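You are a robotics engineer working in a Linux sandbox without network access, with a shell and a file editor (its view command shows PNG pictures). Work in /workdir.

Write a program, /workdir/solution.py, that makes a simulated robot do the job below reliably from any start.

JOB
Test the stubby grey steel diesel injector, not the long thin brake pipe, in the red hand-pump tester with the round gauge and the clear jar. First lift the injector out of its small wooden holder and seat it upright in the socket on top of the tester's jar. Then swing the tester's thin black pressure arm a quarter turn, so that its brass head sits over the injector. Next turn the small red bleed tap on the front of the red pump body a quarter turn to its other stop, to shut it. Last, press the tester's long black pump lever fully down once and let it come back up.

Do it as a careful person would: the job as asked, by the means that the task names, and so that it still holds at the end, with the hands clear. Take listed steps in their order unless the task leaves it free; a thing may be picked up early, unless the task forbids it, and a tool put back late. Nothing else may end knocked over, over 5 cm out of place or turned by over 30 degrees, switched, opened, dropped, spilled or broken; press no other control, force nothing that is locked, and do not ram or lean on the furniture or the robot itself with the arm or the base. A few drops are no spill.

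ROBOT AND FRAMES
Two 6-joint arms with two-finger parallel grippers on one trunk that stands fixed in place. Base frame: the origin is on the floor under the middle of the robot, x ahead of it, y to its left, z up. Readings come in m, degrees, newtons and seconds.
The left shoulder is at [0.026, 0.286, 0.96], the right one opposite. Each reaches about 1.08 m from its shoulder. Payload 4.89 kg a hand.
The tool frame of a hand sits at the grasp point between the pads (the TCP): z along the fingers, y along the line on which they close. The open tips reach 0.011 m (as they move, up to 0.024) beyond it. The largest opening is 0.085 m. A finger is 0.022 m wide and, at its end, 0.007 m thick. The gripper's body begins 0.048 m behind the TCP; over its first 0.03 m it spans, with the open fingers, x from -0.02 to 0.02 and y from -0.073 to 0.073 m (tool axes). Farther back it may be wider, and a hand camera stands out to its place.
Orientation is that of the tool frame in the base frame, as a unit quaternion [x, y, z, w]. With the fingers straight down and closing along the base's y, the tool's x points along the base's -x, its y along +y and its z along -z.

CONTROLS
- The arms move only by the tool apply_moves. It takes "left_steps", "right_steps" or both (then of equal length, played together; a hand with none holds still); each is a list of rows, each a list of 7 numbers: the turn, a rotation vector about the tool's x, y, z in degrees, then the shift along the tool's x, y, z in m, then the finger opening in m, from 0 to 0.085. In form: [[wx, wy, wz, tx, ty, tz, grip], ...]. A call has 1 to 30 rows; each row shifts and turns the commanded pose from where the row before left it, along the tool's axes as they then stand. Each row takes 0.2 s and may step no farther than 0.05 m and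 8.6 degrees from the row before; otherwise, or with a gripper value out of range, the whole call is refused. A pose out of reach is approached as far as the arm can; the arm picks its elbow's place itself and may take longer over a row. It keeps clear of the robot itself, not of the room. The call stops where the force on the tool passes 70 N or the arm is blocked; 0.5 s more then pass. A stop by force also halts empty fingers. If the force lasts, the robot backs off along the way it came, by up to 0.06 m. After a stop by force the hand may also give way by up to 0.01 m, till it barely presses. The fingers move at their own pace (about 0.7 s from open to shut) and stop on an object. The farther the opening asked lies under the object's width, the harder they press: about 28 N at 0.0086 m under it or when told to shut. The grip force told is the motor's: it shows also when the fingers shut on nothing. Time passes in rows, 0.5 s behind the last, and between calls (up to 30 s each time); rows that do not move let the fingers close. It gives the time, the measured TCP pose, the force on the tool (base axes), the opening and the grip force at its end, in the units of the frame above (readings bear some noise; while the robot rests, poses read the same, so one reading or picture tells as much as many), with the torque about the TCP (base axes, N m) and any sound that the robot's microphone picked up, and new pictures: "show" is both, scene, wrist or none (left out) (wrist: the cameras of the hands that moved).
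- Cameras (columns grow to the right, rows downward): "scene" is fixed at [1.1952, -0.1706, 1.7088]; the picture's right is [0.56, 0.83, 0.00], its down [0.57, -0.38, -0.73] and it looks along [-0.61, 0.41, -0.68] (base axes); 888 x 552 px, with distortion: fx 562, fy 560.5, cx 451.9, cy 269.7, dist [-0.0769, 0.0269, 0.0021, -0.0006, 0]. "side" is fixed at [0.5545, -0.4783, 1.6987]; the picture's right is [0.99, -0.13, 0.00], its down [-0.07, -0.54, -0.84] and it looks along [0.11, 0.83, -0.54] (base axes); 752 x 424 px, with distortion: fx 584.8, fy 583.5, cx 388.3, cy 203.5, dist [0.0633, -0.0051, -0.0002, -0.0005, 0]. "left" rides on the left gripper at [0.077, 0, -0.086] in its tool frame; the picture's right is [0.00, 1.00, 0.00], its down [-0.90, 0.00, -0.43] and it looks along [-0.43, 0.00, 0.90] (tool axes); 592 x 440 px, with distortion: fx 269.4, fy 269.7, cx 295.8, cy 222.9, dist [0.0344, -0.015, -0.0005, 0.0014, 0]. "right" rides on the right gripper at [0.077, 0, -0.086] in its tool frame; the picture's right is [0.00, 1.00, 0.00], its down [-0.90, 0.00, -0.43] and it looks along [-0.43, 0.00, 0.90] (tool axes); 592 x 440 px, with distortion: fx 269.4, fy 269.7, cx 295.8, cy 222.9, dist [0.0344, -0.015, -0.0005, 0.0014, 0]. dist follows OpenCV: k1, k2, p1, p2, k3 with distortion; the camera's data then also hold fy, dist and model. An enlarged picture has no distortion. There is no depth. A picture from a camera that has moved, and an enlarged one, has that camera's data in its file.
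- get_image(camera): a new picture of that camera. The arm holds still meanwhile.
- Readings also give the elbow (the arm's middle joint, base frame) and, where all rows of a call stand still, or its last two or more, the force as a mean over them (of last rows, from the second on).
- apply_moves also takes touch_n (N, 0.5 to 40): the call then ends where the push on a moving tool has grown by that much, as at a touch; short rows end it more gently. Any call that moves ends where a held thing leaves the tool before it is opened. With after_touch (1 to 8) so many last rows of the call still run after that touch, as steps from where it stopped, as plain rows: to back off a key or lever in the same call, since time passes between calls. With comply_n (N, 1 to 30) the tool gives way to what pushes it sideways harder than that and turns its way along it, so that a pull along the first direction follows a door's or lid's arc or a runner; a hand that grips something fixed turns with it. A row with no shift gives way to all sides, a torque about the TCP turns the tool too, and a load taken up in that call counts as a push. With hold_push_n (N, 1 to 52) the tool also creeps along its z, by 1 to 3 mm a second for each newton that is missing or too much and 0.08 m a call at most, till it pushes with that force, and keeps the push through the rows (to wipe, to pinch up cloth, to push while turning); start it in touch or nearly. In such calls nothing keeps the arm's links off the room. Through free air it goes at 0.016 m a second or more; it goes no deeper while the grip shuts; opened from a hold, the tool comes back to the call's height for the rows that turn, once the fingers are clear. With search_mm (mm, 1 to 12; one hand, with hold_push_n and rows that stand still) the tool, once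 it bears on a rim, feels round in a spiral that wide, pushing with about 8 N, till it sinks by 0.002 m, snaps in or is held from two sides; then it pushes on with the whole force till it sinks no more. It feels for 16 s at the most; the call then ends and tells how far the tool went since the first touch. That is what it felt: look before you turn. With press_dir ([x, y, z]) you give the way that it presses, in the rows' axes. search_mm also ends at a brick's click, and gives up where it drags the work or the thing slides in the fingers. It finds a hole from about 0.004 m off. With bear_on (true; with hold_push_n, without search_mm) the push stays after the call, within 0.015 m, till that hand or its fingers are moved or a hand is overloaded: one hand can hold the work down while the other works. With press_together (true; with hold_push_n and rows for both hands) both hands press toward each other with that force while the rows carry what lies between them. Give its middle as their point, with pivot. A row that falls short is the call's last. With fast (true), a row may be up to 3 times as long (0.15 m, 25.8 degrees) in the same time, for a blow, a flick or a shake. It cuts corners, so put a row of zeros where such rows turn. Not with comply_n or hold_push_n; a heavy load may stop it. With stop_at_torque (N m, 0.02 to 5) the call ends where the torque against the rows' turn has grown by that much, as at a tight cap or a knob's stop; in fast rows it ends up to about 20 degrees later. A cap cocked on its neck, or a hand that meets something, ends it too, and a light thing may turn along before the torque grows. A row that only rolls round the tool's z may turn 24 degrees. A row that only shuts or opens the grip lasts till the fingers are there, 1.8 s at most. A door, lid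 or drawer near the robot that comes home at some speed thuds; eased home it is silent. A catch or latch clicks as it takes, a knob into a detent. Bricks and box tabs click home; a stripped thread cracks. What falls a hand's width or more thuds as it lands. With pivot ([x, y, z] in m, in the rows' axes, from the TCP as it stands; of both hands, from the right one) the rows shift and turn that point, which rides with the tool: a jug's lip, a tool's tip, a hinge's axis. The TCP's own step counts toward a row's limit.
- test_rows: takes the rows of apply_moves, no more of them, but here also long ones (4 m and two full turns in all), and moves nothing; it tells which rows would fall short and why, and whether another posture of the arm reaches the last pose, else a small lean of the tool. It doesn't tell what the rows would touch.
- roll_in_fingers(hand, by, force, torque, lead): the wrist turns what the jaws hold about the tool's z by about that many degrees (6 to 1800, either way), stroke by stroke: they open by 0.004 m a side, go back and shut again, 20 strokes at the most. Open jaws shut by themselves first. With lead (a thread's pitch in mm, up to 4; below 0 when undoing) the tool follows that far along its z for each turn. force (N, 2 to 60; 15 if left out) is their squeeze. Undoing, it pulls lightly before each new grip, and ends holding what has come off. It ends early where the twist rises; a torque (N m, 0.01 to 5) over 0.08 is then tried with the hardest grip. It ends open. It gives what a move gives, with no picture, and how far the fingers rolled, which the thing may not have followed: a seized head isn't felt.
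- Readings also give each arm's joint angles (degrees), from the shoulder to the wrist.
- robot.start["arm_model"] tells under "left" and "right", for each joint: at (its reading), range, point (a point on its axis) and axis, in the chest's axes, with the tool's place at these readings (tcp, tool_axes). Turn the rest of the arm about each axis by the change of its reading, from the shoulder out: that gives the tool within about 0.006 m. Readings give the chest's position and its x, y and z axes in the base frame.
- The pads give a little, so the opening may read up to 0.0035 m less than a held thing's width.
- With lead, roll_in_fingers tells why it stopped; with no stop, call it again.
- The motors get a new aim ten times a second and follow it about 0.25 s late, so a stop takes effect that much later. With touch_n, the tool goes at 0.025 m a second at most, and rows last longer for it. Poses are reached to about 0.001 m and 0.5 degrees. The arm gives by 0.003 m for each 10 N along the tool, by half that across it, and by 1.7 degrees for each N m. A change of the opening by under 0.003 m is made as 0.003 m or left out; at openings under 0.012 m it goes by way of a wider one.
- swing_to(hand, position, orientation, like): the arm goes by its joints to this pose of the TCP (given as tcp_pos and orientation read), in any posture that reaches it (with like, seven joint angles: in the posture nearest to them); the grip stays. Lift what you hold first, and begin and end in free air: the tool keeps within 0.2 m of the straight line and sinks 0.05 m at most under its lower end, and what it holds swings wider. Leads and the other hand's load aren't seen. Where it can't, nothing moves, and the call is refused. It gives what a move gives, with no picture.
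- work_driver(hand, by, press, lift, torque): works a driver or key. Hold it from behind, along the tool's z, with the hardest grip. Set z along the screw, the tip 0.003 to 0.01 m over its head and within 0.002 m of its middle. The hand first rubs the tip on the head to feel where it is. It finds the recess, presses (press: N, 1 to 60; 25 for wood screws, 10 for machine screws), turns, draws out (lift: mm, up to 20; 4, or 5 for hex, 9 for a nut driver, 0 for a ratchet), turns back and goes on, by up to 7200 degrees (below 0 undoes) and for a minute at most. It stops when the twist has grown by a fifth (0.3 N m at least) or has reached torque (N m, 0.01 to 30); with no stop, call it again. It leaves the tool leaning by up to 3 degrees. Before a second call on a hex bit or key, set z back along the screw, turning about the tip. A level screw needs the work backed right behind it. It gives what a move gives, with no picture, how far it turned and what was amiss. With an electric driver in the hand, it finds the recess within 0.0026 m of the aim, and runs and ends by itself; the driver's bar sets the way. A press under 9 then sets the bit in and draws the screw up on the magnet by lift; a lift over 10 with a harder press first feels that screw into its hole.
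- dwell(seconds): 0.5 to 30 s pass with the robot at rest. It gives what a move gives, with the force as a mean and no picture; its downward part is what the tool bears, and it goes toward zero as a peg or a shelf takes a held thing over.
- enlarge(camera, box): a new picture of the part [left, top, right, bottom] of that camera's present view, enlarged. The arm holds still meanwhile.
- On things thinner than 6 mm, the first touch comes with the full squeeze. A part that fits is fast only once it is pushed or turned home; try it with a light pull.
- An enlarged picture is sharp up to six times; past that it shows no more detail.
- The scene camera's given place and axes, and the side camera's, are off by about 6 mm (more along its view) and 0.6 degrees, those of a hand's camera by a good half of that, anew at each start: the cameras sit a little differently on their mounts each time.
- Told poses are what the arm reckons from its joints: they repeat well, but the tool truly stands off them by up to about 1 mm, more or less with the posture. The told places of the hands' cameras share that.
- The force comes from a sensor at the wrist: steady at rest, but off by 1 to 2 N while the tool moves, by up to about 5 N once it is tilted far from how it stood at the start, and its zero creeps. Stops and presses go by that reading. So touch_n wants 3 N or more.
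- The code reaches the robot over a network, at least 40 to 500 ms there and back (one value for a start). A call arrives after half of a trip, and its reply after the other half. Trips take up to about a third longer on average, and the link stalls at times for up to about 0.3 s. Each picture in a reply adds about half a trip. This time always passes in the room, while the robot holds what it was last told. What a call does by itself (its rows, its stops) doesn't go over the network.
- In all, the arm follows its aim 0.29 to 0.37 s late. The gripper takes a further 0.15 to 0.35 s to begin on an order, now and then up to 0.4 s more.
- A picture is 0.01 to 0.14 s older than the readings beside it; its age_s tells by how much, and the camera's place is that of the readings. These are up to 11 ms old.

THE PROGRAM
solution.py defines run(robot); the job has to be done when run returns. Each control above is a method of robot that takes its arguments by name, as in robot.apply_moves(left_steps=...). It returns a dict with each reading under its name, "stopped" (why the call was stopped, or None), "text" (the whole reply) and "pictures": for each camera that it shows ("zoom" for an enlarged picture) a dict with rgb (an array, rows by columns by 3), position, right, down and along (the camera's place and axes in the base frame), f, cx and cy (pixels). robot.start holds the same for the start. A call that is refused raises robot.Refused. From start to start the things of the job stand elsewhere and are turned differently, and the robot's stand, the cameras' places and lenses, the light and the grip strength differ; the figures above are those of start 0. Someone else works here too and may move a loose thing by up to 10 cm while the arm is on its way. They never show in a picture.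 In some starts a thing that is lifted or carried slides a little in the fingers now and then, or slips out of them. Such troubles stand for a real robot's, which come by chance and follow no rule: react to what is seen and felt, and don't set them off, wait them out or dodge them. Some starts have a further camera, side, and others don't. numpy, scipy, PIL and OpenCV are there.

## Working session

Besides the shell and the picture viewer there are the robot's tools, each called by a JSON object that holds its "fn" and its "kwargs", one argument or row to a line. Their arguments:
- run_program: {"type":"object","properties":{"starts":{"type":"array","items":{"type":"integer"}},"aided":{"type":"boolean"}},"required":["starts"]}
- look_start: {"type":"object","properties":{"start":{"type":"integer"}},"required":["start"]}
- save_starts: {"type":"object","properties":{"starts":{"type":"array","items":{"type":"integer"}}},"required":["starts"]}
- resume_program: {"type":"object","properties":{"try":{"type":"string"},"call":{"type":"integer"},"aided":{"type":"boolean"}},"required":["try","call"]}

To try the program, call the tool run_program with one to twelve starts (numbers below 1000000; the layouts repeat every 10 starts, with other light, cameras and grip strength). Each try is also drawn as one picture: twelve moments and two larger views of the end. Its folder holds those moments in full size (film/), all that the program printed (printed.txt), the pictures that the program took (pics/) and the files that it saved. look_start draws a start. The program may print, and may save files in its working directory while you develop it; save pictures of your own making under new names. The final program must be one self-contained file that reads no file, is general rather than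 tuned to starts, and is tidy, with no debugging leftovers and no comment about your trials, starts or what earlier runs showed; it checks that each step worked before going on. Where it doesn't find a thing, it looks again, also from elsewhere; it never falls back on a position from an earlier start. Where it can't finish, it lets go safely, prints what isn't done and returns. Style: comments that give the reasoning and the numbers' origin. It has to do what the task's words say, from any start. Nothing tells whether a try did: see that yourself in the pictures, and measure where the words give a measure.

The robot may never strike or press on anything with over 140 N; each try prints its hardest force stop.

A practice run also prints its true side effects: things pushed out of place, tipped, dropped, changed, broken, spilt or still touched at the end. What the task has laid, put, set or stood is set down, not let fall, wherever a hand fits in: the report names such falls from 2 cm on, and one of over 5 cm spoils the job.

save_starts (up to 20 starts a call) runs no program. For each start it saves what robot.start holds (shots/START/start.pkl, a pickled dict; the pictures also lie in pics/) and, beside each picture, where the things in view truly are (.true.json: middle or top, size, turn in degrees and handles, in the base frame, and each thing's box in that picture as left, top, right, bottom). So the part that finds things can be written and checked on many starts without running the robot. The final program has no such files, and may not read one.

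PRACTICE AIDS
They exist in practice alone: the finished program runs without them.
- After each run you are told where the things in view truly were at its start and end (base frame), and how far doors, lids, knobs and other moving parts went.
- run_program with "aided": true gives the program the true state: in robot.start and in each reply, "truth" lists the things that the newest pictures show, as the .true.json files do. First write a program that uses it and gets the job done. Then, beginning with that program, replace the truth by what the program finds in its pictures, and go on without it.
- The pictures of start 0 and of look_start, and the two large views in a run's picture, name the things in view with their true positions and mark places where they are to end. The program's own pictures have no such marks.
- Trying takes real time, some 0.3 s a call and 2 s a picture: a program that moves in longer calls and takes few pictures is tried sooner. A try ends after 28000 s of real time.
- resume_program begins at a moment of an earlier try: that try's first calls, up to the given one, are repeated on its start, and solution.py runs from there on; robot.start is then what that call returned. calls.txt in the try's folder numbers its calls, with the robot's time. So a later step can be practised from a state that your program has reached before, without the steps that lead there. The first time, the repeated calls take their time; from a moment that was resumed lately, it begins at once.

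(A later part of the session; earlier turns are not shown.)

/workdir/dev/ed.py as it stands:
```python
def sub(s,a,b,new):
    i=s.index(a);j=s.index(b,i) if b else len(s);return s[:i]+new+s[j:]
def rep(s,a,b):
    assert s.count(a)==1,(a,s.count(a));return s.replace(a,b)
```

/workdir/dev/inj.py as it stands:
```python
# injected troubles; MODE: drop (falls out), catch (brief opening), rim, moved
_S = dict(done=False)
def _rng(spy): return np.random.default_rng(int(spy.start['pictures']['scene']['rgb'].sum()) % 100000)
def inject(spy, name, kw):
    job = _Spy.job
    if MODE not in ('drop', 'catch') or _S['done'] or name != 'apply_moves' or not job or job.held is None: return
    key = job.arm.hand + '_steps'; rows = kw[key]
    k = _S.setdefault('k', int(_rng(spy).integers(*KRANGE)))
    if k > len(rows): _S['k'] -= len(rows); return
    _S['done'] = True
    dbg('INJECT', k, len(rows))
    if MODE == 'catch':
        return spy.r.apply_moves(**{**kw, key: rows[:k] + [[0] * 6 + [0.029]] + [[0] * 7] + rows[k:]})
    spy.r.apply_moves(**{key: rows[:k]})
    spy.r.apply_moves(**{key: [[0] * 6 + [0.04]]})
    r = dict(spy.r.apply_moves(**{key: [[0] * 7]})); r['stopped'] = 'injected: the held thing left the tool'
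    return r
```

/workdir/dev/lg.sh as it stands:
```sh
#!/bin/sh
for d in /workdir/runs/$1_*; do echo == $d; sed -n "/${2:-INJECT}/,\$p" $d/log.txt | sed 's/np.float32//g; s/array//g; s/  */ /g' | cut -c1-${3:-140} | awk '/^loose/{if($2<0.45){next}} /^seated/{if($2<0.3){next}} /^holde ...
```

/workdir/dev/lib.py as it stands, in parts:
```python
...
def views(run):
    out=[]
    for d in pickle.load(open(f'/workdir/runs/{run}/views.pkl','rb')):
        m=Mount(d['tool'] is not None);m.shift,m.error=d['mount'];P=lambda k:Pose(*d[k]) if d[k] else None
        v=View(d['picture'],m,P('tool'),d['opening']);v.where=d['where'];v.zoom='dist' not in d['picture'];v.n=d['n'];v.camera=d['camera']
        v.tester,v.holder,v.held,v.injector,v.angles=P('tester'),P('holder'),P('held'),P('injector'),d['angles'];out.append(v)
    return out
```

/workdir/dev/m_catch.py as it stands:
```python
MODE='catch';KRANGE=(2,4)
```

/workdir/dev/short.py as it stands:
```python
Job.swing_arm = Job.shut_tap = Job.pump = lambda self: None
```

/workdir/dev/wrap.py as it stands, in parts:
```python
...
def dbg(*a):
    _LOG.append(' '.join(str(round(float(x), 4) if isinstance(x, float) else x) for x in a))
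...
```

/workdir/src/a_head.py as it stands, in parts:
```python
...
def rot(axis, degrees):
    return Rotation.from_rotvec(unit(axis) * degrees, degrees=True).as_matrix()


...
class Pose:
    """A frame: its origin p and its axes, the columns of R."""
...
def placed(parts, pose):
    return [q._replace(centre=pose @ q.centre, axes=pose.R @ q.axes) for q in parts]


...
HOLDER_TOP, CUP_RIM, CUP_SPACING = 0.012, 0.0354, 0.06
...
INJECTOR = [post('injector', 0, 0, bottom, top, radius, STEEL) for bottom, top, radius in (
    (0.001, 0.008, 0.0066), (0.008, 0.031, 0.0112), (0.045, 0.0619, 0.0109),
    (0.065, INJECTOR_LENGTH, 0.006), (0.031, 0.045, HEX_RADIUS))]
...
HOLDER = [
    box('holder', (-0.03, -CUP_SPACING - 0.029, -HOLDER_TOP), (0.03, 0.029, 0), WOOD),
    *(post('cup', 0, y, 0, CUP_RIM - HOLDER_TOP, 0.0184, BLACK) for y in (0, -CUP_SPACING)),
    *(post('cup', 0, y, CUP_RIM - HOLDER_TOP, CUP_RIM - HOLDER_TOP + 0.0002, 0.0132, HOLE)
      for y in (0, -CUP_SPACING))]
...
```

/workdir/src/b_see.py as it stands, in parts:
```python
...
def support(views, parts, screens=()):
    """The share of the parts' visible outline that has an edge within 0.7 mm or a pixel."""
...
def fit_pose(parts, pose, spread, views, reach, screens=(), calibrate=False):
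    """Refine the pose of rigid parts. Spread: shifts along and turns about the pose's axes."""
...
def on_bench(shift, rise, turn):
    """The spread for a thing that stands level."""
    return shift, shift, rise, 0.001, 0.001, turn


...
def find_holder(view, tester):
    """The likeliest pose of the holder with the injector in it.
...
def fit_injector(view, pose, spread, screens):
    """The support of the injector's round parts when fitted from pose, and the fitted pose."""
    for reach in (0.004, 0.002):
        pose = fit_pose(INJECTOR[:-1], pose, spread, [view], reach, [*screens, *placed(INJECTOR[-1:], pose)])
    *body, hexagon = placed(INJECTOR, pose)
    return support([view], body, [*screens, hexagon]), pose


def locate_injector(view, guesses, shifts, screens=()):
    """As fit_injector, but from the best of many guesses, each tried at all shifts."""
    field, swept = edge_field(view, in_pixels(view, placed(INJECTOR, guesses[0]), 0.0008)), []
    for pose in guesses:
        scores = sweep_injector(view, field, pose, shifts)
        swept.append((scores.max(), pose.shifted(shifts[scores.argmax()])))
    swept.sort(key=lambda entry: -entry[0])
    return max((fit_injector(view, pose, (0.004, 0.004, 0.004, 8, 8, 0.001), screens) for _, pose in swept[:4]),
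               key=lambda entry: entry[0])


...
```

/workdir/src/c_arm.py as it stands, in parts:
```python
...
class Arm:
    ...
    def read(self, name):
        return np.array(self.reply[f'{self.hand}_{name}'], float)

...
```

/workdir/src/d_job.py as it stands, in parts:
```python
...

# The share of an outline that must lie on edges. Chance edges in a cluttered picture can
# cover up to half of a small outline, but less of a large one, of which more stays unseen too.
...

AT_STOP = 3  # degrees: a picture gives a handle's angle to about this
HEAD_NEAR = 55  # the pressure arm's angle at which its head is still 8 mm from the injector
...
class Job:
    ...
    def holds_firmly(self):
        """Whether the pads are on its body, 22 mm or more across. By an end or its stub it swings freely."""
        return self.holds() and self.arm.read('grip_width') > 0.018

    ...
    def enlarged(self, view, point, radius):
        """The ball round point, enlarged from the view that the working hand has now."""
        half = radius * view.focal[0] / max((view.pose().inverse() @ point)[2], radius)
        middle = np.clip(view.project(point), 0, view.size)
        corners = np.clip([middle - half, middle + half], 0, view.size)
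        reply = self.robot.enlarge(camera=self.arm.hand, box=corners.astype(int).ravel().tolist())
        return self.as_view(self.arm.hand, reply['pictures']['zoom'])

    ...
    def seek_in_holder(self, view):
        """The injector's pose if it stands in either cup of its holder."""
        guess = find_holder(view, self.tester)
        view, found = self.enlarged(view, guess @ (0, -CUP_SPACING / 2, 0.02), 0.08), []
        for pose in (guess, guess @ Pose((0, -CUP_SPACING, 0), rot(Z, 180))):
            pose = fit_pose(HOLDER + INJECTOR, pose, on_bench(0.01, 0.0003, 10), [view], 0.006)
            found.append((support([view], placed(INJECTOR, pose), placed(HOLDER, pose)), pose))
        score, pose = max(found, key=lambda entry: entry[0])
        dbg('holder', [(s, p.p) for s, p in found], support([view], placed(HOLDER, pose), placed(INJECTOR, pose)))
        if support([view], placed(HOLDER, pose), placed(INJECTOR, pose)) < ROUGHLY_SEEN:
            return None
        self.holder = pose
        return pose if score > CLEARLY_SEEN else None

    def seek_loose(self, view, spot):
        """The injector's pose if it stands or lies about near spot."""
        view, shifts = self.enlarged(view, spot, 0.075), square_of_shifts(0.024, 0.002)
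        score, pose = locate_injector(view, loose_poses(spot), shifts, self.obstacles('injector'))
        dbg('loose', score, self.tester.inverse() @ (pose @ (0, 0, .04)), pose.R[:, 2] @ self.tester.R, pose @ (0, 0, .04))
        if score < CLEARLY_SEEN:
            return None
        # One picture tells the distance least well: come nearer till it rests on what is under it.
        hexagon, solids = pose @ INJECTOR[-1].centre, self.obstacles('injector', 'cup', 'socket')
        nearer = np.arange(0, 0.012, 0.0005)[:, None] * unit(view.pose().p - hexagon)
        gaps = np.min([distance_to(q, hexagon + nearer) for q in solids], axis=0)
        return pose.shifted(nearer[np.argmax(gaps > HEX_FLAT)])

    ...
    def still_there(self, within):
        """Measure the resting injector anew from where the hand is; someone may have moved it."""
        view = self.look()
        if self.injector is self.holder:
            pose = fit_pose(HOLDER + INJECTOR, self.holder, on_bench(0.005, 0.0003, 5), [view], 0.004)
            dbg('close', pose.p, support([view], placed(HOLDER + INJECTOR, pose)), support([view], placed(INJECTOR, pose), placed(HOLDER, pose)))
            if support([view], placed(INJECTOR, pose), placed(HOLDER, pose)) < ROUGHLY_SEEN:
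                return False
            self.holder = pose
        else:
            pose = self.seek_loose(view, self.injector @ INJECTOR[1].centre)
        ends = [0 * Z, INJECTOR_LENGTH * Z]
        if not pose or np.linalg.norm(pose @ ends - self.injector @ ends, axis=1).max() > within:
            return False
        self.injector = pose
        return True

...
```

```bash
cd /workdir && dev/lg.sh 019 INJECT 130; grep '^holder' runs/019_start857/log.txt | sed 's/np.float32//g; s/array//g; s/  */ /g' | cut -c1-140; grep -A1 '^\(2[0-9]\|3[0-9]\|4[0-9]\) t=' runs/019_start857/moves.txt | cut -c1-105 | head -44
```

```text
== /workdir/runs/019_start41
INJECT 3 6
loose 0.9182578 [-0.2173 0.0104 0.0482] [-0.0084 0.0032 1. ] [0.6252 0.0566 0.9083]
grasp 0 True
loose 0.9868368 [-0.2165 0.0107 0.0505] [-0.0167 -0.0014 0.9999] [0.6261 0.0562 0.9105]
loose 0.93734396 [-0.2161 0.0109 0.0518] [-0.0373 -0.0036 0.9993] [0.6264 0.0561 0.9119]
held 0.898754 [-2.9234 -0.1649 0.2311] [-0.2469 1.5102 0.0215] [0.6253 0.0574 0.9614] 0.0252
place 0 7
held 0.8519996 [-0.2137 0.1517 -0.3102] [ 0.0687 0.116 -0.0032] [ 0.7711 -0.1044 1.0498] 0.0252
foot [ 0.0008 0. -0.0002] True
seated 0.99987775 [ 1.5213 0.4118 -0.9232] [ 0.0433 -0.7044 -0.0003]
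fmax 3.189 time 107.7 calls 58
== /workdir/runs/019_start43
INJECT 3 6
grasp 0 True
close [0.75 0.1006 0.8728] 0.81232345 0.6514491
close [0.7501 0.1006 0.8725] 0.71678394 0.7262575
held 0.9036377 [ 1.6807 0.0447 -0.0349] [ 0.001 -0.4898 -0.0001] [0.7514 0.1007 0.9616] 0.0251
place 0 7
held 0.9013835 [ 1.5626 -0.1102 -2.826 ] [-0.0502 -2.2044 -0.0021] [0.9201 0.1707 1.0469] 0.0251
foot [ 0.0005 -0.0003 0.0002] True
seated 0.9941643 [ 1.6124 -0.1835 -0.8523] [ 0.046 -0.6474 -0.0002]
fmax 3.2496 time 94.2 calls 53
== /workdir/runs/019_start857
INJECT 3 6
loose 0.5053023 [ 0.0157 -0.0481 0.0337] [-0.0375 -0.0292 0.9989] [0.8866 0.1234 0.894 ]
loose 0.4544388 [-0.1183 -0.2339 0.0179] [-0.901 -0.4338 -0.0057] [ 0.7525 -0.0623 0.8782]
loose 0.5744681 [-0.2197 0.3418 0.0115] [-0.9996 -0.009 -0.0277] [0.6515 0.5135 0.8717]
grasp None False
fmax 2.0248 time 142.8 calls 74
holder [((0.7547852), ([0.5845, 0.1008, 0.872 ])), ((0.057831436), ([0.5847, 0.0409, 0.8721]))] 0.68537474
holder [((0.5260597), ([0.5848, 0.1004, 0.8718])), ((0.07577075), ([0.5849, 0.0406, 0.872 ]))] 0.6719315
holder [((0.20000465), ([1.0732, 0.7887, 0.8722])), ((0.18530916), ([1.0475, 0.8392, 0.8724]))] 0.055558905
holder [((0.15732558), ([1.1271, 0.2655, 0.8722])), ((0.11415525), ([1.0749, 0.2394, 0.8721]))] 0.04930033
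holder [((0.1096551), ([0.6544, 0.5858, 0.8722])), ((0.11125784), ([0.6547, 0.5258, 0.8721]))] 0.22266187
holder [((0.53006166), ([0.5848, 0.1003, 0.8718])), ((0.0603315), ([0.585 , 0.0405, 0.872 ]))] 0.6899405
holder [((0.10494486), ([1.089 , 0.8024, 0.8725])), ((0.10733084), ([1.045 , 0.8435, 0.8722]))] 0.09193385
22 t=40.1 rows=17 [0.5845, 0.1002, 0.9506] F=[0.5, 0.8, 1.4] w=0.0173 stopped in row 11 (left hand): the 
   truth [([0.584, 0.099, 0.912], 1, 15.0), ('e pipe', 0.0), ('ed tap', 90.0), (' lever', -0.0), ('g head
23 t=41.7 rows=1 [0.5845, 0.1002, 0.9506] F=[0.3, 0.8, 1.4] w=0.0504  
   truth [([0.583, 0.099, 0.912], 0, 15.0), ('e pipe', 0.0), ('ed tap', 90.0), (' lever', -0.0), ('g head
24 t=43.5 rows=5 [0.5841, 0.1003, 0.9952] F=[0.3, 1.4, 0.6] w=0.0504  
   truth [([0.583, 0.099, 0.912], 0, 15.0), ('e pipe', 0.0), ('ed tap', 90.0), (' lever', -0.0), ('g head
25 t=47.1 rows=13 [0.6498, 0.2016, 1.2303] F=[0.0, 0.6, 0.0] w=0.0504  
   truth [([0.583, 0.099, 0.912], 0, 15.0), ('e pipe', 0.0), ('ed tap', 90.0), (' lever', -0.0), ('g head
26 t=48.7 rows=1 [0.6498, 0.2018, 1.2299] F=[0.2, 0.5, 0.3] w=0.0851  
   truth [([0.583, 0.099, 0.912], 0, 15.0), ('e pipe', 0.0), ('ed tap', 90.0), (' lever', -0.0), ('g head
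--
34 t=64.8 rows=9 [0.7715, 0.1714, 1.13] F=[-0.4, 1.0, 0.9] w=0.0851  
   truth [([0.583, 0.099, 0.912], 0, 15.0), ('e pipe', 0.0), ('ed tap', 90.0), (' lever', -0.0), ('needle
--
42 t=78.8 rows=5 [0.7504, 0.0315, 1.1597] F=[0.7, 0.6, 1.1] w=0.0851  
   truth [([0.583, 0.099, 0.912], 0, 15.0), ('e pipe', 0.0), ('ed tap', 90.0), (' lever', -0.0), ('g head
```

```bash
cd /workdir && grep '^\(19\|22\) t=' runs/019_*/moves.txt | cut -c1-220; cat > dev/u14.py <<'E'
exec(open('/workdir/dev/lib.py').read())
for run in sys.argv[1:]:
    vs=views(run);out=[]
    for a,v in zip(vs,vs[1:]):
        if v.zoom and 'seek_in_holder' in v.where:
            guess=find_holder(a,v.tester);r=[]
            for pose in (guess, guess @ Pose((0, -CUP_SPACING, 0), rot(Z, 180))):
                pose = fit_pose(HOLDER + INJECTOR, pose, on_bench(0.01, 0.0003, 10), [v], 0.006)
                r.append((fit_injector(v,pose,(.001,.001,.0003,3,3,.001),placed(HOLDER,pose))[0],support([v], placed(INJECTOR, pose), placed(HOLDER, pose)),support([v], placed(HOLDER, pose), placed(INJECTOR, pose))))
            r.sort(reverse=True)
            if r[0][2]>.3: out.append('far new %.2f/%.2f old %.2f h %.2f'%(r[0][0],r[1][0],r[0][1],r[0][2]))
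        elif 'still_there' in v.where and not v.zoom and v.holder and np.allclose(v.injector.p,v.holder.p):
            pose = fit_pose(HOLDER + INJECTOR, v.holder, on_bench(0.005, 0.0003, 5), [v], 0.004)
            out.append('near %.2f %.2f'%(fit_injector(v,pose,(.001,.001,.0003,3,3,.001),placed(HOLDER,pose))[0],support([v], placed(INJECTOR, pose), placed(HOLDER, pose))))
    print(run[1:3]+run[9:],' | '.join(out[:5]))
E
(python dev/u14.py $(cd runs; ls -d 019_* 013_* 017_*) > /tmp/a.txt &  python dev/u14.py $(cd runs; ls -d 011_* 014_start4[07]) > /tmp/b.txt; wait); cat /tmp/a.txt /tmp/b.txt; cat runs/01[2-9]_*/log.txt | awk '/^loose/{printf "%.2f\n",$2}' | sort | awk '$1>.42' | paste -sd' '
```

```text
runs/019_start41/moves.txt:19 t=39.3 rows=6 [0.6235, 0.0583, 0.9759] F=[2.3, -0.5, -1.8] w=0.0156  
runs/019_start41/moves.txt:22 t=43.5 rows=17 [0.6243, 0.0585, 0.9516] F=[2.5, -1.4, 1.4] w=0.0156 stopped in row 11 (left hand): the force on the tool changed by as much as was asked; the commanded pose now lies on the r
runs/019_start43/moves.txt:19 t=37.2 rows=6 [0.7498, 0.1005, 0.9775] F=[0.4, -0.4, -3.2] w=0.0155  
runs/019_start43/moves.txt:22 t=41.3 rows=17 [0.7495, 0.1006, 0.9527] F=[0.2, -0.2, -2.7] w=0.0155 stopped in row 11 (left hand): the force on the tool changed by as much as was asked; the commanded pose now lies on the 
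runs/019_start857/moves.txt:19 t=35.5 rows=6 [0.5853, 0.1006, 0.9749] F=[0.4, 1.3, -1.5] w=0.0173  
runs/019_start857/moves.txt:22 t=40.1 rows=17 [0.5845, 0.1002, 0.9506] F=[0.5, 0.8, 1.4] w=0.0173 stopped in row 11 (left hand): the force on the tool changed by as much as was asked; the commanded pose now lies on the r
1341 far new 0.89/0.21 old 0.76 h 0.82 | near 0.95 0.71 | near 0.92 0.73
1342 far new 0.90/0.32 old 0.74 h 0.82 | near 0.95 0.69 | near 0.95 0.73 | far new 0.27/0.14 old 0.26 h 0.82 | far new 0.29/0.28 old 0.22 h 0.82
1344 far new 0.92/0.09 old 0.81 h 0.69 | near 0.96 0.66 | near 0.92 0.69 | far new 0.12/0.11 old 0.10 h 0.68
1345 far new 0.90/0.19 old 0.79 h 0.82 | near 0.92 0.63 | near 0.89 0.70 | far new 0.19/0.16 old 0.18 h 0.81 | far new 0.15/0.15 old 0.19 h 0.82
1348 far new 0.95/0.19 old 0.87 h 0.83 | near 0.94 0.65 | near 0.92 0.74
1349 far new 0.91/0.17 old 0.82 h 0.79 | near 0.96 0.70 | near 0.94 0.69 | far new 0.20/0.18 old 0.13 h 0.78 | far new 0.18/0.16 old 0.13 h 0.75
1743 far new 0.95/0.14 old 0.86 h 0.76 | near 0.91 0.65 | near 0.95 0.77 | far new 0.21/0.16 old 0.15 h 0.76
1746 far new 0.93/0.16 old 0.82 h 0.74 | near 0.90 0.70 | near 0.96 0.77 | far new 0.22/0.14 old 0.15 h 0.74
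1748 far new 0.95/0.22 old 0.90 h 0.82 | near 0.97 0.69 | near 0.90 0.72 | far new 0.27/0.20 old 0.25 h 0.83
1749 far new 0.90/0.16 old 0.84 h 0.77 | near 0.96 0.70 | near 0.95 0.73 | far new 0.18/0.16 old 0.13 h 0.79
1941 far new 0.90/0.17 old 0.78 h 0.82 | near 0.96 0.63 | near 0.92 0.71 | far new 0.88/0.25 old 0.55 h 0.82
1943 far new 0.95/0.15 old 0.88 h 0.76 | near 0.91 0.64 | near 0.94 0.77 | far new 0.94/0.20 old 0.70 h 0.75 | near 0.92 0.65
19857 far new 0.90/0.08 old 0.75 h 0.69 | near 0.94 0.66 | near 0.93 0.70 | far new 0.88/0.07 old 0.53 h 0.67 | far new 0.87/0.08 old 0.53 h 0.69
1123 far new 0.93/0.14 old 0.87 h 0.75 | near 0.88 0.70 | near 0.94 0.75
1124 far new 0.95/0.12 old 0.80 h 0.70 | near 0.99 0.69 | near 0.95 0.77
1126 far new 0.93/0.15 old 0.83 h 0.72 | near 0.89 0.67 | near 0.96 0.75
1128 far new 0.91/0.19 old 0.87 h 0.83 | near 0.95 0.66 | near 0.94 0.76
1129 far new 0.92/0.18 old 0.80 h 0.82 | near 0.95 0.71 | near 0.94 0.76
1137 far new 0.88/0.11 old 0.75 h 0.68 | near 0.92 0.57 | near 0.93 0.60
1440 far new 0.83/0.34 old 0.84 h 0.82 | near 0.16 0.13 | far new 0.86/0.28 old 0.82 h 0.81 | near 0.93 0.72 | near 0.87 0.70
1447 far new 0.95/0.13 old 0.79 h 0.70 | near 0.28 0.29 | far new 0.94/0.10 old 0.79 h 0.71 | near 0.99 0.81 | near 0.95 0.77
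0.45 0.51 0.57 0.71 0.72 0.72 0.73 0.73 0.73 0.74 0.75 0.75 0.76 0.76 0.76 0.76 0.80 0.80 0.83 0.83 0.84 0.84 0.84 0.85 0.85 0.85 0.85 0.86 0.86 0.86 0.87 0.87 0.88 0.88 0.89 0.89 0.90 0.90 0.90 0.90 0.90 0.91 0.91 0.92 0.92 0.92 0.94 0.94 0.94 0.94 0.94 0.95 0.95 0.95 0.95 0.95 0.95 0.95 0.96 0.96 0.97 0.97 0.99 0.99 0.99 0.99 0.99
```

```bash
cd /workdir && python - <<'E'
exec(open('dev/ed.py').read())
s=open('src/b_see.py').read()
s=rep(s,"def locate_injector(",'''def fit_holder(view, pose, reach):
    """The support of the injector, which has a little play in its cup, and the holder's fitted pose."""
    pose = fit_pose(HOLDER + INJECTOR, pose, on_bench(0.01, 0.0003, 10), [view], reach)
    return fit_injector(view, pose, (0.001, 0.001, 0.0003, 3, 3, 0.001), placed(HOLDER, pose))[0], pose


def locate_injector(''')
open('src/b_see.py','w').write(s)
s=open('src/d_job.py').read()
s=sub(s,"        view, found = self.enlarged(view, guess","        if support([view], placed(HOLDER, pose), placed(INJECTOR, pose)) <",'''        view = self.enlarged(view, guess @ (0, -CUP_SPACING / 2, 0.02), 0.08)
        cups = guess, guess @ Pose((0, -CUP_SPACING, 0), rot(Z, 180))
        score, pose = max((fit_holder(view, cup, 0.006) for cup in cups), key=lambda entry: entry[0])
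        dbg('holder', score, pose.p, support([view], placed(HOLDER, pose), placed(INJECTOR, pose)))
''')
s=sub(s,"            pose = fit_pose(HOLDER + INJECTOR, self.holder","                return False\n            self.holder = pose",'''            score, pose = fit_holder(view, self.holder, 0.004)
            dbg('close', pose.p, score)
            if score < CLEARLY_SEEN:
''')
s=rep(s,"""        if score < CLEARLY_SEEN:
            return None
        # One picture""","""        if score < SURELY_SEEN:
            return None
        # One picture""")
s=sub(s,'# The share of an outline','AT_STOP =','''# The share of an outline that must lie on edges. Chance edges in a cluttered picture can cover
# half of a small outline, and more the more poses are tried; of a large outline they cover less.
SURELY_SEEN, CLEARLY_SEEN, ROUGHLY_SEEN = 0.64, 0.57, 0.45

''')
s=rep(s,"self.arm.read('grip_width') > 0.018","self.arm.read('grip_width') > 0.0205")
open('src/d_job.py','w').write(s)
open('dev/m_catch.py','w').write("MODE='catch';KRANGE=(4,34)\n")
E
./mk.sh dev/inj.py dev/m_catch.py dev/short.py
```

```text
(no output)
```

{"fn": "run_program", "kwargs": {
  "starts": [857,40,41,42,43,44,45,46],
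  "aided": true
}}

```text
start 857: the program ran to its end; ended at 98 s after 54 calls; force stops 0; side effects: none; picture: runs/020_start857/film.png
truly, at the start (base frame, m): diesel injector middle [0.583, 0.1, 0.912], turned 0.0 degrees; diesel nozzle tester holder top [0.87, 0.17, 0.96], turned -90.0 degrees; diesel nozzle tester pressure pipe middle [0.93, 0.111, 1.06], turned to 0.0 degrees (shut 0.0, open 90.0); diesel nozzle tester bleed tap middle [0.798, 0.3, 0.975], turned to 90.0 degrees (shut 0.0, open 90.0); diesel nozzle tester pump lever middle [0.786, 0.37, 1.037], turned to -0.0 degrees (shut 0.0, open 35.0)
truly, at the end (base frame, m): diesel injector middle [0.869, 0.171, 1.0], turned 1.0 degrees; diesel nozzle tester holder top [0.87, 0.17, 0.96], turned -90.0 degrees; diesel nozzle tester pressure pipe middle [0.93, 0.111, 1.06], turned to 0.0 degrees (shut 0.0, open 90.0); diesel nozzle tester bleed tap middle [0.798, 0.3, 0.975], turned to 90.0 degrees (shut 0.0, open 90.0); diesel nozzle tester pump lever middle [0.786, 0.37, 1.037], turned to -0.0 degrees (shut 0.0, open 35.0); diesel nozzle tester sealing head middle [0.93, 0.11, 1.043], slid to -0.0 (shut 0.0, open 0.008); nozzle holder middle [0.583, 0.07, 0.878], turned -90.0 degrees; springs drawer middle [0.752, 0.295, 0.745], slid to 0.0 (shut 0.0, open 0.351)
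truly, parts that move: diesel nozzle tester pressure pipe turns from 0 (shut) to 90 (open) degrees: 0 at the start, 0 to 0 on the way, 0 at the end; diesel nozzle tester bleed tap turns from 0 (shut) to 90 (open) degrees: 90 at the start, 90 to 90 on the way, 90 at the end; diesel nozzle tester pump lever turns from 0 (shut) to 35 (open) degrees: -0 at the start, -0 to -0 on the way, -0 at the end; diesel nozzle tester sealing head slides from 0 (shut) to 8 (open) mm: -0 at the start, -0 to -0 on the way, -0 at the end; diesel nozzle tester bar gauge needle turns from 0 (shut) to 270 (open) degrees: -0 at the start, -0 to -0 on the way, -0 at the end; springs drawer slides from 0 (shut) to 351 (open) mm: 0 at the start, 0 to 0 on the way, 0 at the end
Done: injector seated, pressure arm over it, bleed tap shut, one pump stroke made.

start 40: the program ran to its end; ended at 164 s after 88 calls; force stops 0; side effects: none; picture: runs/020_start40/film.png
truly, at the start (base frame, m): diesel injector middle [0.7, 0.228, 0.912], turned 0.0 degrees; diesel nozzle tester holder top [0.92, 0.17, 0.96], turned -90.0 degrees; diesel nozzle tester pressure pipe middle [0.98, 0.111, 1.06], turned to 0.0 degrees (shut 0.0, open 90.0); diesel nozzle tester bleed tap middle [0.848, 0.3, 0.975], turned to 90.0 degrees (shut 0.0, open 90.0); diesel nozzle tester pump lever middle [0.836, 0.37, 1.037], turned to -0.0 degrees (shut 0.0, open 35.0)
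truly, at the end (base frame, m): diesel injector middle [0.725, 0.227, 0.92], turned 1.0 degrees; diesel nozzle tester holder top [0.92, 0.17, 0.96], turned -90.0 degrees; diesel nozzle tester pressure pipe middle [0.98, 0.111, 1.06], turned to 0.0 degrees (shut 0.0, open 90.0); diesel nozzle tester bleed tap middle [0.848, 0.3, 0.975], turned to 90.0 degrees (shut 0.0, open 90.0); diesel nozzle tester pump lever middle [0.836, 0.37, 1.037], turned to -0.0 degrees (shut 0.0, open 35.0); diesel nozzle tester bar gauge needle middle [0.95, 0.258, 1.102], turned to -0.0 degrees (shut 0.0, open 270.0); diesel nozzle tester sealing head middle [0.98, 0.11, 1.043], slid to -0.0 (shut 0.0, open 0.008); nozzle holder middle [0.7, 0.198, 0.878], turned -90.0 degrees
truly, parts that move: diesel nozzle tester pressure pipe turns from 0 (shut) to 90 (open) degrees: 0 at the start, 0 to 0 on the way, 0 at the end; diesel nozzle tester bleed tap turns from 0 (shut) to 90 (open) degrees: 90 at the start, 90 to 90 on the way, 90 at the end; diesel nozzle tester pump lever turns from 0 (shut) to 35 (open) degrees: -0 at the start, -0 to -0 on the way, -0 at the end; diesel nozzle tester sealing head slides from 0 (shut) to 8 (open) mm: -0 at the start, -0 to -0 on the way, -0 at the end; diesel nozzle tester bar gauge needle turns from 0 (shut) to 270 (open) degrees: -0 at the start, -0 to -0 on the way, -0 at the end; springs drawer slides from 0 (shut) to 351 (open) mm: 0 at the start, 0 to 0 on the way, 0 at the end; pipe flaring press lever turns from 0 (shut) to 70 (open) degrees: -0 at the start, -0 to -0 on the way, -0 at the end; pipe flaring press punch slides from 0 (shut) to 44 (open) mm: -0 at the start, -0 to -0 on the way, -0 at the end
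Not done: seating the injector, swinging the pressure arm over it, shutting the bleed tap, the pump stroke (the injector is not in sight).

start 41: the program ran to its end; ended at 62 s after 33 calls; force stops 0; side effects: none; picture: runs/020_start41/film.png
truly, at the start (base frame, m): diesel injector middle [0.624, 0.058, 0.912], turned -45.0 degrees; diesel nozzle tester holder top [0.771, -0.106, 0.96], turned -135.0 degrees; diesel nozzle tester pressure pipe middle [0.771, -0.19, 1.06], turned to 0.0 degrees (shut 0.0, open 90.0); diesel nozzle tester bleed tap middle [0.812, 0.037, 0.975], turned to 90.0 degrees (shut 0.0, open 90.0); diesel nozzle tester pump lever middle [0.853, 0.096, 1.037], turned to -0.0 degrees (shut 0.0, open 35.0)
truly, at the end (base frame, m): diesel injector middle [0.773, -0.107, 1.0], turned -43.0 degrees; diesel nozzle tester holder top [0.771, -0.106, 0.96], turned -135.0 degrees; diesel nozzle tester pressure pipe middle [0.771, -0.19, 1.06], turned to 0.0 degrees (shut 0.0, open 90.0); diesel nozzle tester bleed tap middle [0.812, 0.037, 0.975], turned to 90.0 degrees (shut 0.0, open 90.0); diesel nozzle tester pump lever middle [0.853, 0.096, 1.037], turned to -0.0 degrees (shut 0.0, open 35.0); diesel nozzle tester bar gauge needle middle [0.854, -0.064, 1.102], turned to -0.0 degrees (shut 0.0, open 270.0); diesel nozzle tester sealing head middle [0.771, -0.191, 1.043], slid to -0.0 (shut 0.0, open 0.008); nozzle holder middle [0.602, 0.037, 0.878], turned -135.0 degrees; springs drawer middle [0.776, 0.066, 0.745], slid to 0.0 (shut 0.0, open 0.351)
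truly, parts that move: diesel nozzle tester pressure pipe turns from 0 (shut) to 90 (open) degrees: 0 at the start, 0 to 0 on the way, 0 at the end; diesel nozzle tester bleed tap turns from 0 (shut) to 90 (open) degrees: 90 at the start, 90 to 90 on the way, 90 at the end; diesel nozzle tester pump lever turns from 0 (shut) to 35 (open) degrees: -0 at the start, -0 to -0 on the way, -0 at the end; diesel nozzle tester bar gauge needle turns from 0 (shut) to 270 (open) degrees: -0 at the start, -0 to -0 on the way, -0 at the end; diesel nozzle tester sealing head slides from 0 (shut) to 8 (open) mm: -0 at the start, -0 to -0 on the way, -0 at the end; springs drawer slides from 0 (shut) to 351 (open) mm: 0 at the start, 0 to 0 on the way, 0 at the end
Done: injector seated, pressure arm over it, bleed tap shut, one pump stroke made.

start 42: the program ran to its end; ended at 117 s after 56 calls; force stops 0; side effects: none; picture: runs/020_start42/film.png
truly, at the start (base frame, m): diesel injector middle [0.65, 0.274, 0.912], turned 0.0 degrees; diesel nozzle tester holder top [0.87, 0.17, 0.96], turned -90.0 degrees; diesel nozzle tester pressure pipe middle [0.93, 0.111, 1.06], turned to 0.0 degrees (shut 0.0, open 90.0); diesel nozzle tester bleed tap middle [0.798, 0.3, 0.975], turned to 90.0 degrees (shut 0.0, open 90.0); diesel nozzle tester pump lever middle [0.786, 0.37, 1.037], turned to -0.0 degrees (shut 0.0, open 35.0)
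truly, at the end (base frame, m): diesel injector middle [0.87, 0.171, 1.0], turned 7.0 degrees; diesel nozzle tester holder top [0.87, 0.17, 0.96], turned -90.0 degrees; diesel nozzle tester pressure pipe middle [0.93, 0.111, 1.06], turned to 0.0 degrees (shut 0.0, open 90.0); diesel nozzle tester bleed tap middle [0.798, 0.3, 0.975], turned to 90.0 degrees (shut 0.0, open 90.0); diesel nozzle tester pump lever middle [0.786, 0.37, 1.037], turned to -0.0 degrees (shut 0.0, open 35.0); diesel nozzle tester sealing head middle [0.93, 0.11, 1.043], slid to -0.0 (shut 0.0, open 0.008); diesel nozzle tester bar gauge needle middle [0.9, 0.258, 1.102], turned to -0.0 degrees (shut 0.0, open 270.0); nozzle holder middle [0.65, 0.244, 0.878], turned -90.0 degrees; springs drawer middle [0.752, 0.295, 0.745], slid to 0.0 (shut 0.0, open 0.351); pipe holder middle [0.65, 0.55, 0.886], turned -90.0 degrees; cut brake pipe middle [0.65, 0.575, 0.942], turned 0.0 degrees
truly, parts that move: diesel nozzle tester pressure pipe turns from 0 (shut) to 90 (open) degrees: 0 at the start, 0 to 0 on the way, 0 at the end; diesel nozzle tester bleed tap turns from 0 (shut) to 90 (open) degrees: 90 at the start, 90 to 90 on the way, 90 at the end; diesel nozzle tester pump lever turns from 0 (shut) to 35 (open) degrees: -0 at the start, -0 to -0 on the way, -0 at the end; diesel nozzle tester sealing head slides from 0 (shut) to 8 (open) mm: -0 at the start, -0 to -0 on the way, -0 at the end; diesel nozzle tester bar gauge needle turns from 0 (shut) to 270 (open) degrees: -0 at the start, -0 to -0 on the way, -0 at the end; springs drawer slides from 0 (shut) to 351 (open) mm: 0 at the start, 0 to 0 on the way, 0 at the end
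Done: injector seated, pressure arm over it, bleed tap shut, one pump stroke made.

start 43: the program ran to its end; ended at 61 s after 34 calls; force stops 0; side effects: none; picture: runs/020_start43/film.png
truly, at the start (base frame, m): diesel injector middle [0.749, 0.1, 0.912], turned 0.0 degrees; diesel nozzle tester holder top [0.92, 0.17, 0.96], turned -90.0 degrees; diesel nozzle tester pressure pipe middle [0.98, 0.111, 1.06], turned to 0.0 degrees (shut 0.0, open 90.0); diesel nozzle tester bleed tap middle [0.848, 0.3, 0.975], turned to 90.0 degrees (shut 0.0, open 90.0); diesel nozzle tester pump lever middle [0.836, 0.37, 1.037], turned to -0.0 degrees (shut 0.0, open 35.0); cut brake pipe middle [0.7, 0.575, 0.942], turned 0.0 degrees
truly, at the end (base frame, m): diesel injector middle [0.92, 0.17, 1.0], turned -61.0 degrees; diesel nozzle tester holder top [0.92, 0.17, 0.96], turned -90.0 degrees; diesel nozzle tester pressure pipe middle [0.98, 0.111, 1.06], turned to 0.0 degrees (shut 0.0, open 90.0); diesel nozzle tester bleed tap middle [0.848, 0.3, 0.975], turned to 90.0 degrees (shut 0.0, open 90.0); diesel nozzle tester pump lever middle [0.836, 0.37, 1.037], turned to -0.0 degrees (shut 0.0, open 35.0); diesel nozzle tester bar gauge needle middle [0.95, 0.258, 1.102], turned to -0.0 degrees (shut 0.0, open 270.0); diesel nozzle tester sealing head middle [0.98, 0.11, 1.043], slid to -0.0 (shut 0.0, open 0.008); nozzle holder middle [0.749, 0.07, 0.878], turned -90.0 degrees; springs drawer middle [0.802, 0.295, 0.745], slid to 0.0 (shut 0.0, open 0.351)
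truly, parts that move: diesel nozzle tester pressure pipe turns from 0 (shut) to 90 (open) degrees: 0 at the start, 0 to 0 on the way, 0 at the end; diesel nozzle tester bleed tap turns from 0 (shut) to 90 (open) degrees: 90 at the start, 90 to 90 on the way, 90 at the end; diesel nozzle tester pump lever turns from 0 (shut) to 35 (open) degrees: -0 at the start, -0 to -0 on the way, -0 at the end; diesel nozzle tester bar gauge needle turns from 0 (shut) to 270 (open) degrees: -0 at the start, -0 to -0 on the way, -0 at the end; diesel nozzle tester sealing head slides from 0 (shut) to 8 (open) mm: -0 at the start, -0 to -0 on the way, -0 at the end; springs drawer slides from 0 (shut) to 351 (open) mm: 0 at the start, 0 to 0 on the way, 0 at the end
Done: injector seated, pressure arm over it, bleed tap shut, one pump stroke made.

start 44: the program ran to its end; ended at 139 s after 58 calls; force stops 0; side effects: none; picture: runs/020_start44/film.png
truly, at the start (base frame, m): diesel injector middle [0.61, 0.026, 0.912], turned -45.0 degrees; diesel nozzle tester holder top [0.841, -0.106, 0.96], turned -135.0 degrees; diesel nozzle tester pressure pipe middle [0.842, -0.19, 1.06], turned to 0.0 degrees (shut 0.0, open 90.0); diesel nozzle tester bleed tap middle [0.882, 0.037, 0.975], turned to 90.0 degrees (shut 0.0, open 90.0); diesel nozzle tester pump lever middle [0.924, 0.095, 1.037], turned to -0.0 degrees (shut 0.0, open 35.0)
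truly, at the end (base frame, m): diesel injector middle [0.841, -0.106, 1.0], turned 15.0 degrees; diesel nozzle tester holder top [0.841, -0.106, 0.96], turned -135.0 degrees; diesel nozzle tester pressure pipe middle [0.842, -0.19, 1.06], turned to 0.0 degrees (shut 0.0, open 90.0); diesel nozzle tester bleed tap middle [0.882, 0.037, 0.975], turned to 90.0 degrees (shut 0.0, open 90.0); diesel nozzle tester pump lever middle [0.924, 0.095, 1.037], turned to -0.0 degrees (shut 0.0, open 35.0); diesel nozzle tester sealing head middle [0.841, -0.191, 1.043], slid to -0.0 (shut 0.0, open 0.008); diesel nozzle tester bar gauge needle middle [0.925, -0.065, 1.102], turned to -0.0 degrees (shut 0.0, open 270.0); nozzle holder middle [0.589, 0.005, 0.878], turned -135.0 degrees; springs drawer middle [0.847, 0.066, 0.745], slid to 0.0 (shut 0.0, open 0.351); pipe holder middle [0.955, 0.318, 0.886], turned -135.0 degrees; cut brake pipe middle [0.972, 0.336, 0.942], turned -45.0 degrees
truly, parts that move: diesel nozzle tester pressure pipe turns from 0 (shut) to 90 (open) degrees: 0 at the start, 0 to 0 on the way, 0 at the end; diesel nozzle tester bleed tap turns from 0 (shut) to 90 (open) degrees: 90 at the start, 90 to 90 on the way, 90 at the end; diesel nozzle tester pump lever turns from 0 (shut) to 35 (open) degrees: -0 at the start, -0 to -0 on the way, -0 at the end; diesel nozzle tester bar gauge needle turns from 0 (shut) to 270 (open) degrees: -0 at the start, -0 to -0 on the way, -0 at the end; diesel nozzle tester sealing head slides from 0 (shut) to 8 (open) mm: -0 at the start, -0 to -0 on the way, -0 at the end; springs drawer slides from 0 (shut) to 351 (open) mm: 0 at the start, 0 to 0 on the way, 0 at the end
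Done: injector seated, pressure arm over it, bleed tap shut, one pump stroke made.

start 45: the program ran to its end; ended at 213 s after 105 calls; force stops 0; side effects: test nozzle was dropped, not set down; picture: runs/020_start45/film.png
truly, at the start (base frame, m): diesel injector middle [0.678, 0.112, 0.912], turned -45.0 degrees; diesel nozzle tester holder top [0.841, -0.035, 0.96], turned -135.0 degrees; diesel nozzle tester pressure pipe middle [0.842, -0.12, 1.06], turned to 0.0 degrees (shut 0.0, open 90.0); diesel nozzle tester bleed tap middle [0.882, 0.107, 0.975], turned to 90.0 degrees (shut 0.0, open 90.0); diesel nozzle tester pump lever middle [0.924, 0.166, 1.037], turned to -0.0 degrees (shut 0.0, open 35.0)
truly, at the end (base frame, m): diesel injector middle [0.761, -0.067, 0.873], turned 5.0 degrees; diesel nozzle tester holder top [0.841, -0.035, 0.96], turned -135.0 degrees; diesel nozzle tester pressure pipe middle [0.842, -0.12, 1.06], turned to 0.0 degrees (shut 0.0, open 90.0); diesel nozzle tester bleed tap middle [0.882, 0.107, 0.975], turned to 90.0 degrees (shut 0.0, open 90.0); diesel nozzle tester pump lever middle [0.924, 0.166, 1.037], turned to -0.0 degrees (shut 0.0, open 35.0); diesel nozzle tester sealing head middle [0.841, -0.12, 1.043], slid to -0.0 (shut 0.0, open 0.008); nozzle holder middle [0.657, 0.091, 0.878], turned -135.0 degrees
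truly, parts that move: diesel nozzle tester pressure pipe turns from 0 (shut) to 90 (open) degrees: 0 at the start, 0 to 0 on the way, 0 at the end; diesel nozzle tester bleed tap turns from 0 (shut) to 90 (open) degrees: 90 at the start, 90 to 90 on the way, 90 at the end; diesel nozzle tester pump lever turns from 0 (shut) to 35 (open) degrees: -0 at the start, -0 to -0 on the way, -0 at the end; diesel nozzle tester bar gauge needle turns from 0 (shut) to 270 (open) degrees: -0 at the start, -0 to -0 on the way, -0 at the end; diesel nozzle tester sealing head slides from 0 (shut) to 8 (open) mm: -0 at the start, -0 to -0 on the way, -0 at the end; springs drawer slides from 0 (shut) to 351 (open) mm: 0 at the start, 0 to 0 on the way, 0 at the end
Not done: seating the injector, swinging the pressure arm over it, shutting the bleed tap, the pump stroke (the injector does not go into the socket).

start 46: the program ran to its end; ended at 67 s after 33 calls; force stops 0; side effects: none; picture: runs/020_start46/film.png
truly, at the start (base frame, m): diesel injector middle [0.555, -0.413, 0.912], turned -45.0 degrees; diesel nozzle tester holder top [0.736, -0.495, 0.96], turned -135.0 degrees; diesel nozzle tester pressure pipe middle [0.736, -0.579, 1.06], turned to 0.0 degrees (shut 0.0, open 90.0); diesel nozzle tester bleed tap middle [0.777, -0.352, 0.975], turned to 90.0 degrees (shut 0.0, open 90.0); diesel nozzle tester pump lever middle [0.818, -0.293, 1.037], turned to -0.0 degrees (shut 0.0, open 35.0)
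truly, at the end (base frame, m): diesel injector middle [0.736, -0.496, 1.0], turned -65.0 degrees; diesel nozzle tester holder top [0.736, -0.495, 0.96], turned -135.0 degrees; diesel nozzle tester pressure pipe middle [0.736, -0.579, 1.06], turned to 0.0 degrees (shut 0.0, open 90.0); diesel nozzle tester bleed tap middle [0.777, -0.352, 0.975], turned to 90.0 degrees (shut 0.0, open 90.0); diesel nozzle tester pump lever middle [0.818, -0.293, 1.037], turned to -0.0 degrees (shut 0.0, open 35.0); diesel nozzle tester bar gauge needle middle [0.819, -0.453, 1.102], turned to -0.0 degrees (shut 0.0, open 270.0); diesel nozzle tester sealing head middle [0.736, -0.58, 1.043], slid to -0.0 (shut 0.0, open 0.008); nozzle holder middle [0.534, -0.435, 0.878], turned -135.0 degrees; springs drawer middle [0.741, -0.323, 0.745], slid to 0.0 (shut 0.0, open 0.351)
truly, parts that move: diesel nozzle tester pressure pipe turns from 0 (shut) to 90 (open) degrees: 0 at the start, 0 to 0 on the way, 0 at the end; diesel nozzle tester bleed tap turns from 0 (shut) to 90 (open) degrees: 90 at the start, 90 to 90 on the way, 90 at the end; diesel nozzle tester pump lever turns from 0 (shut) to 35 (open) degrees: -0 at the start, -0 to -0 on the way, -0 at the end; diesel nozzle tester sealing head slides from 0 (shut) to 8 (open) mm: -0 at the start, -0 to -0 on the way, -0 at the end; diesel nozzle tester bar gauge needle turns from 0 (shut) to 270 (open) degrees: -0 at the start, -0 to -0 on the way, -0 at the end; springs drawer slides from 0 (shut) to 351 (open) mm: 0 at the start, 0 to 0 on the way, 0 at the end
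Done: injector seated, pressure arm over it, bleed tap shut, one pump stroke made.
```

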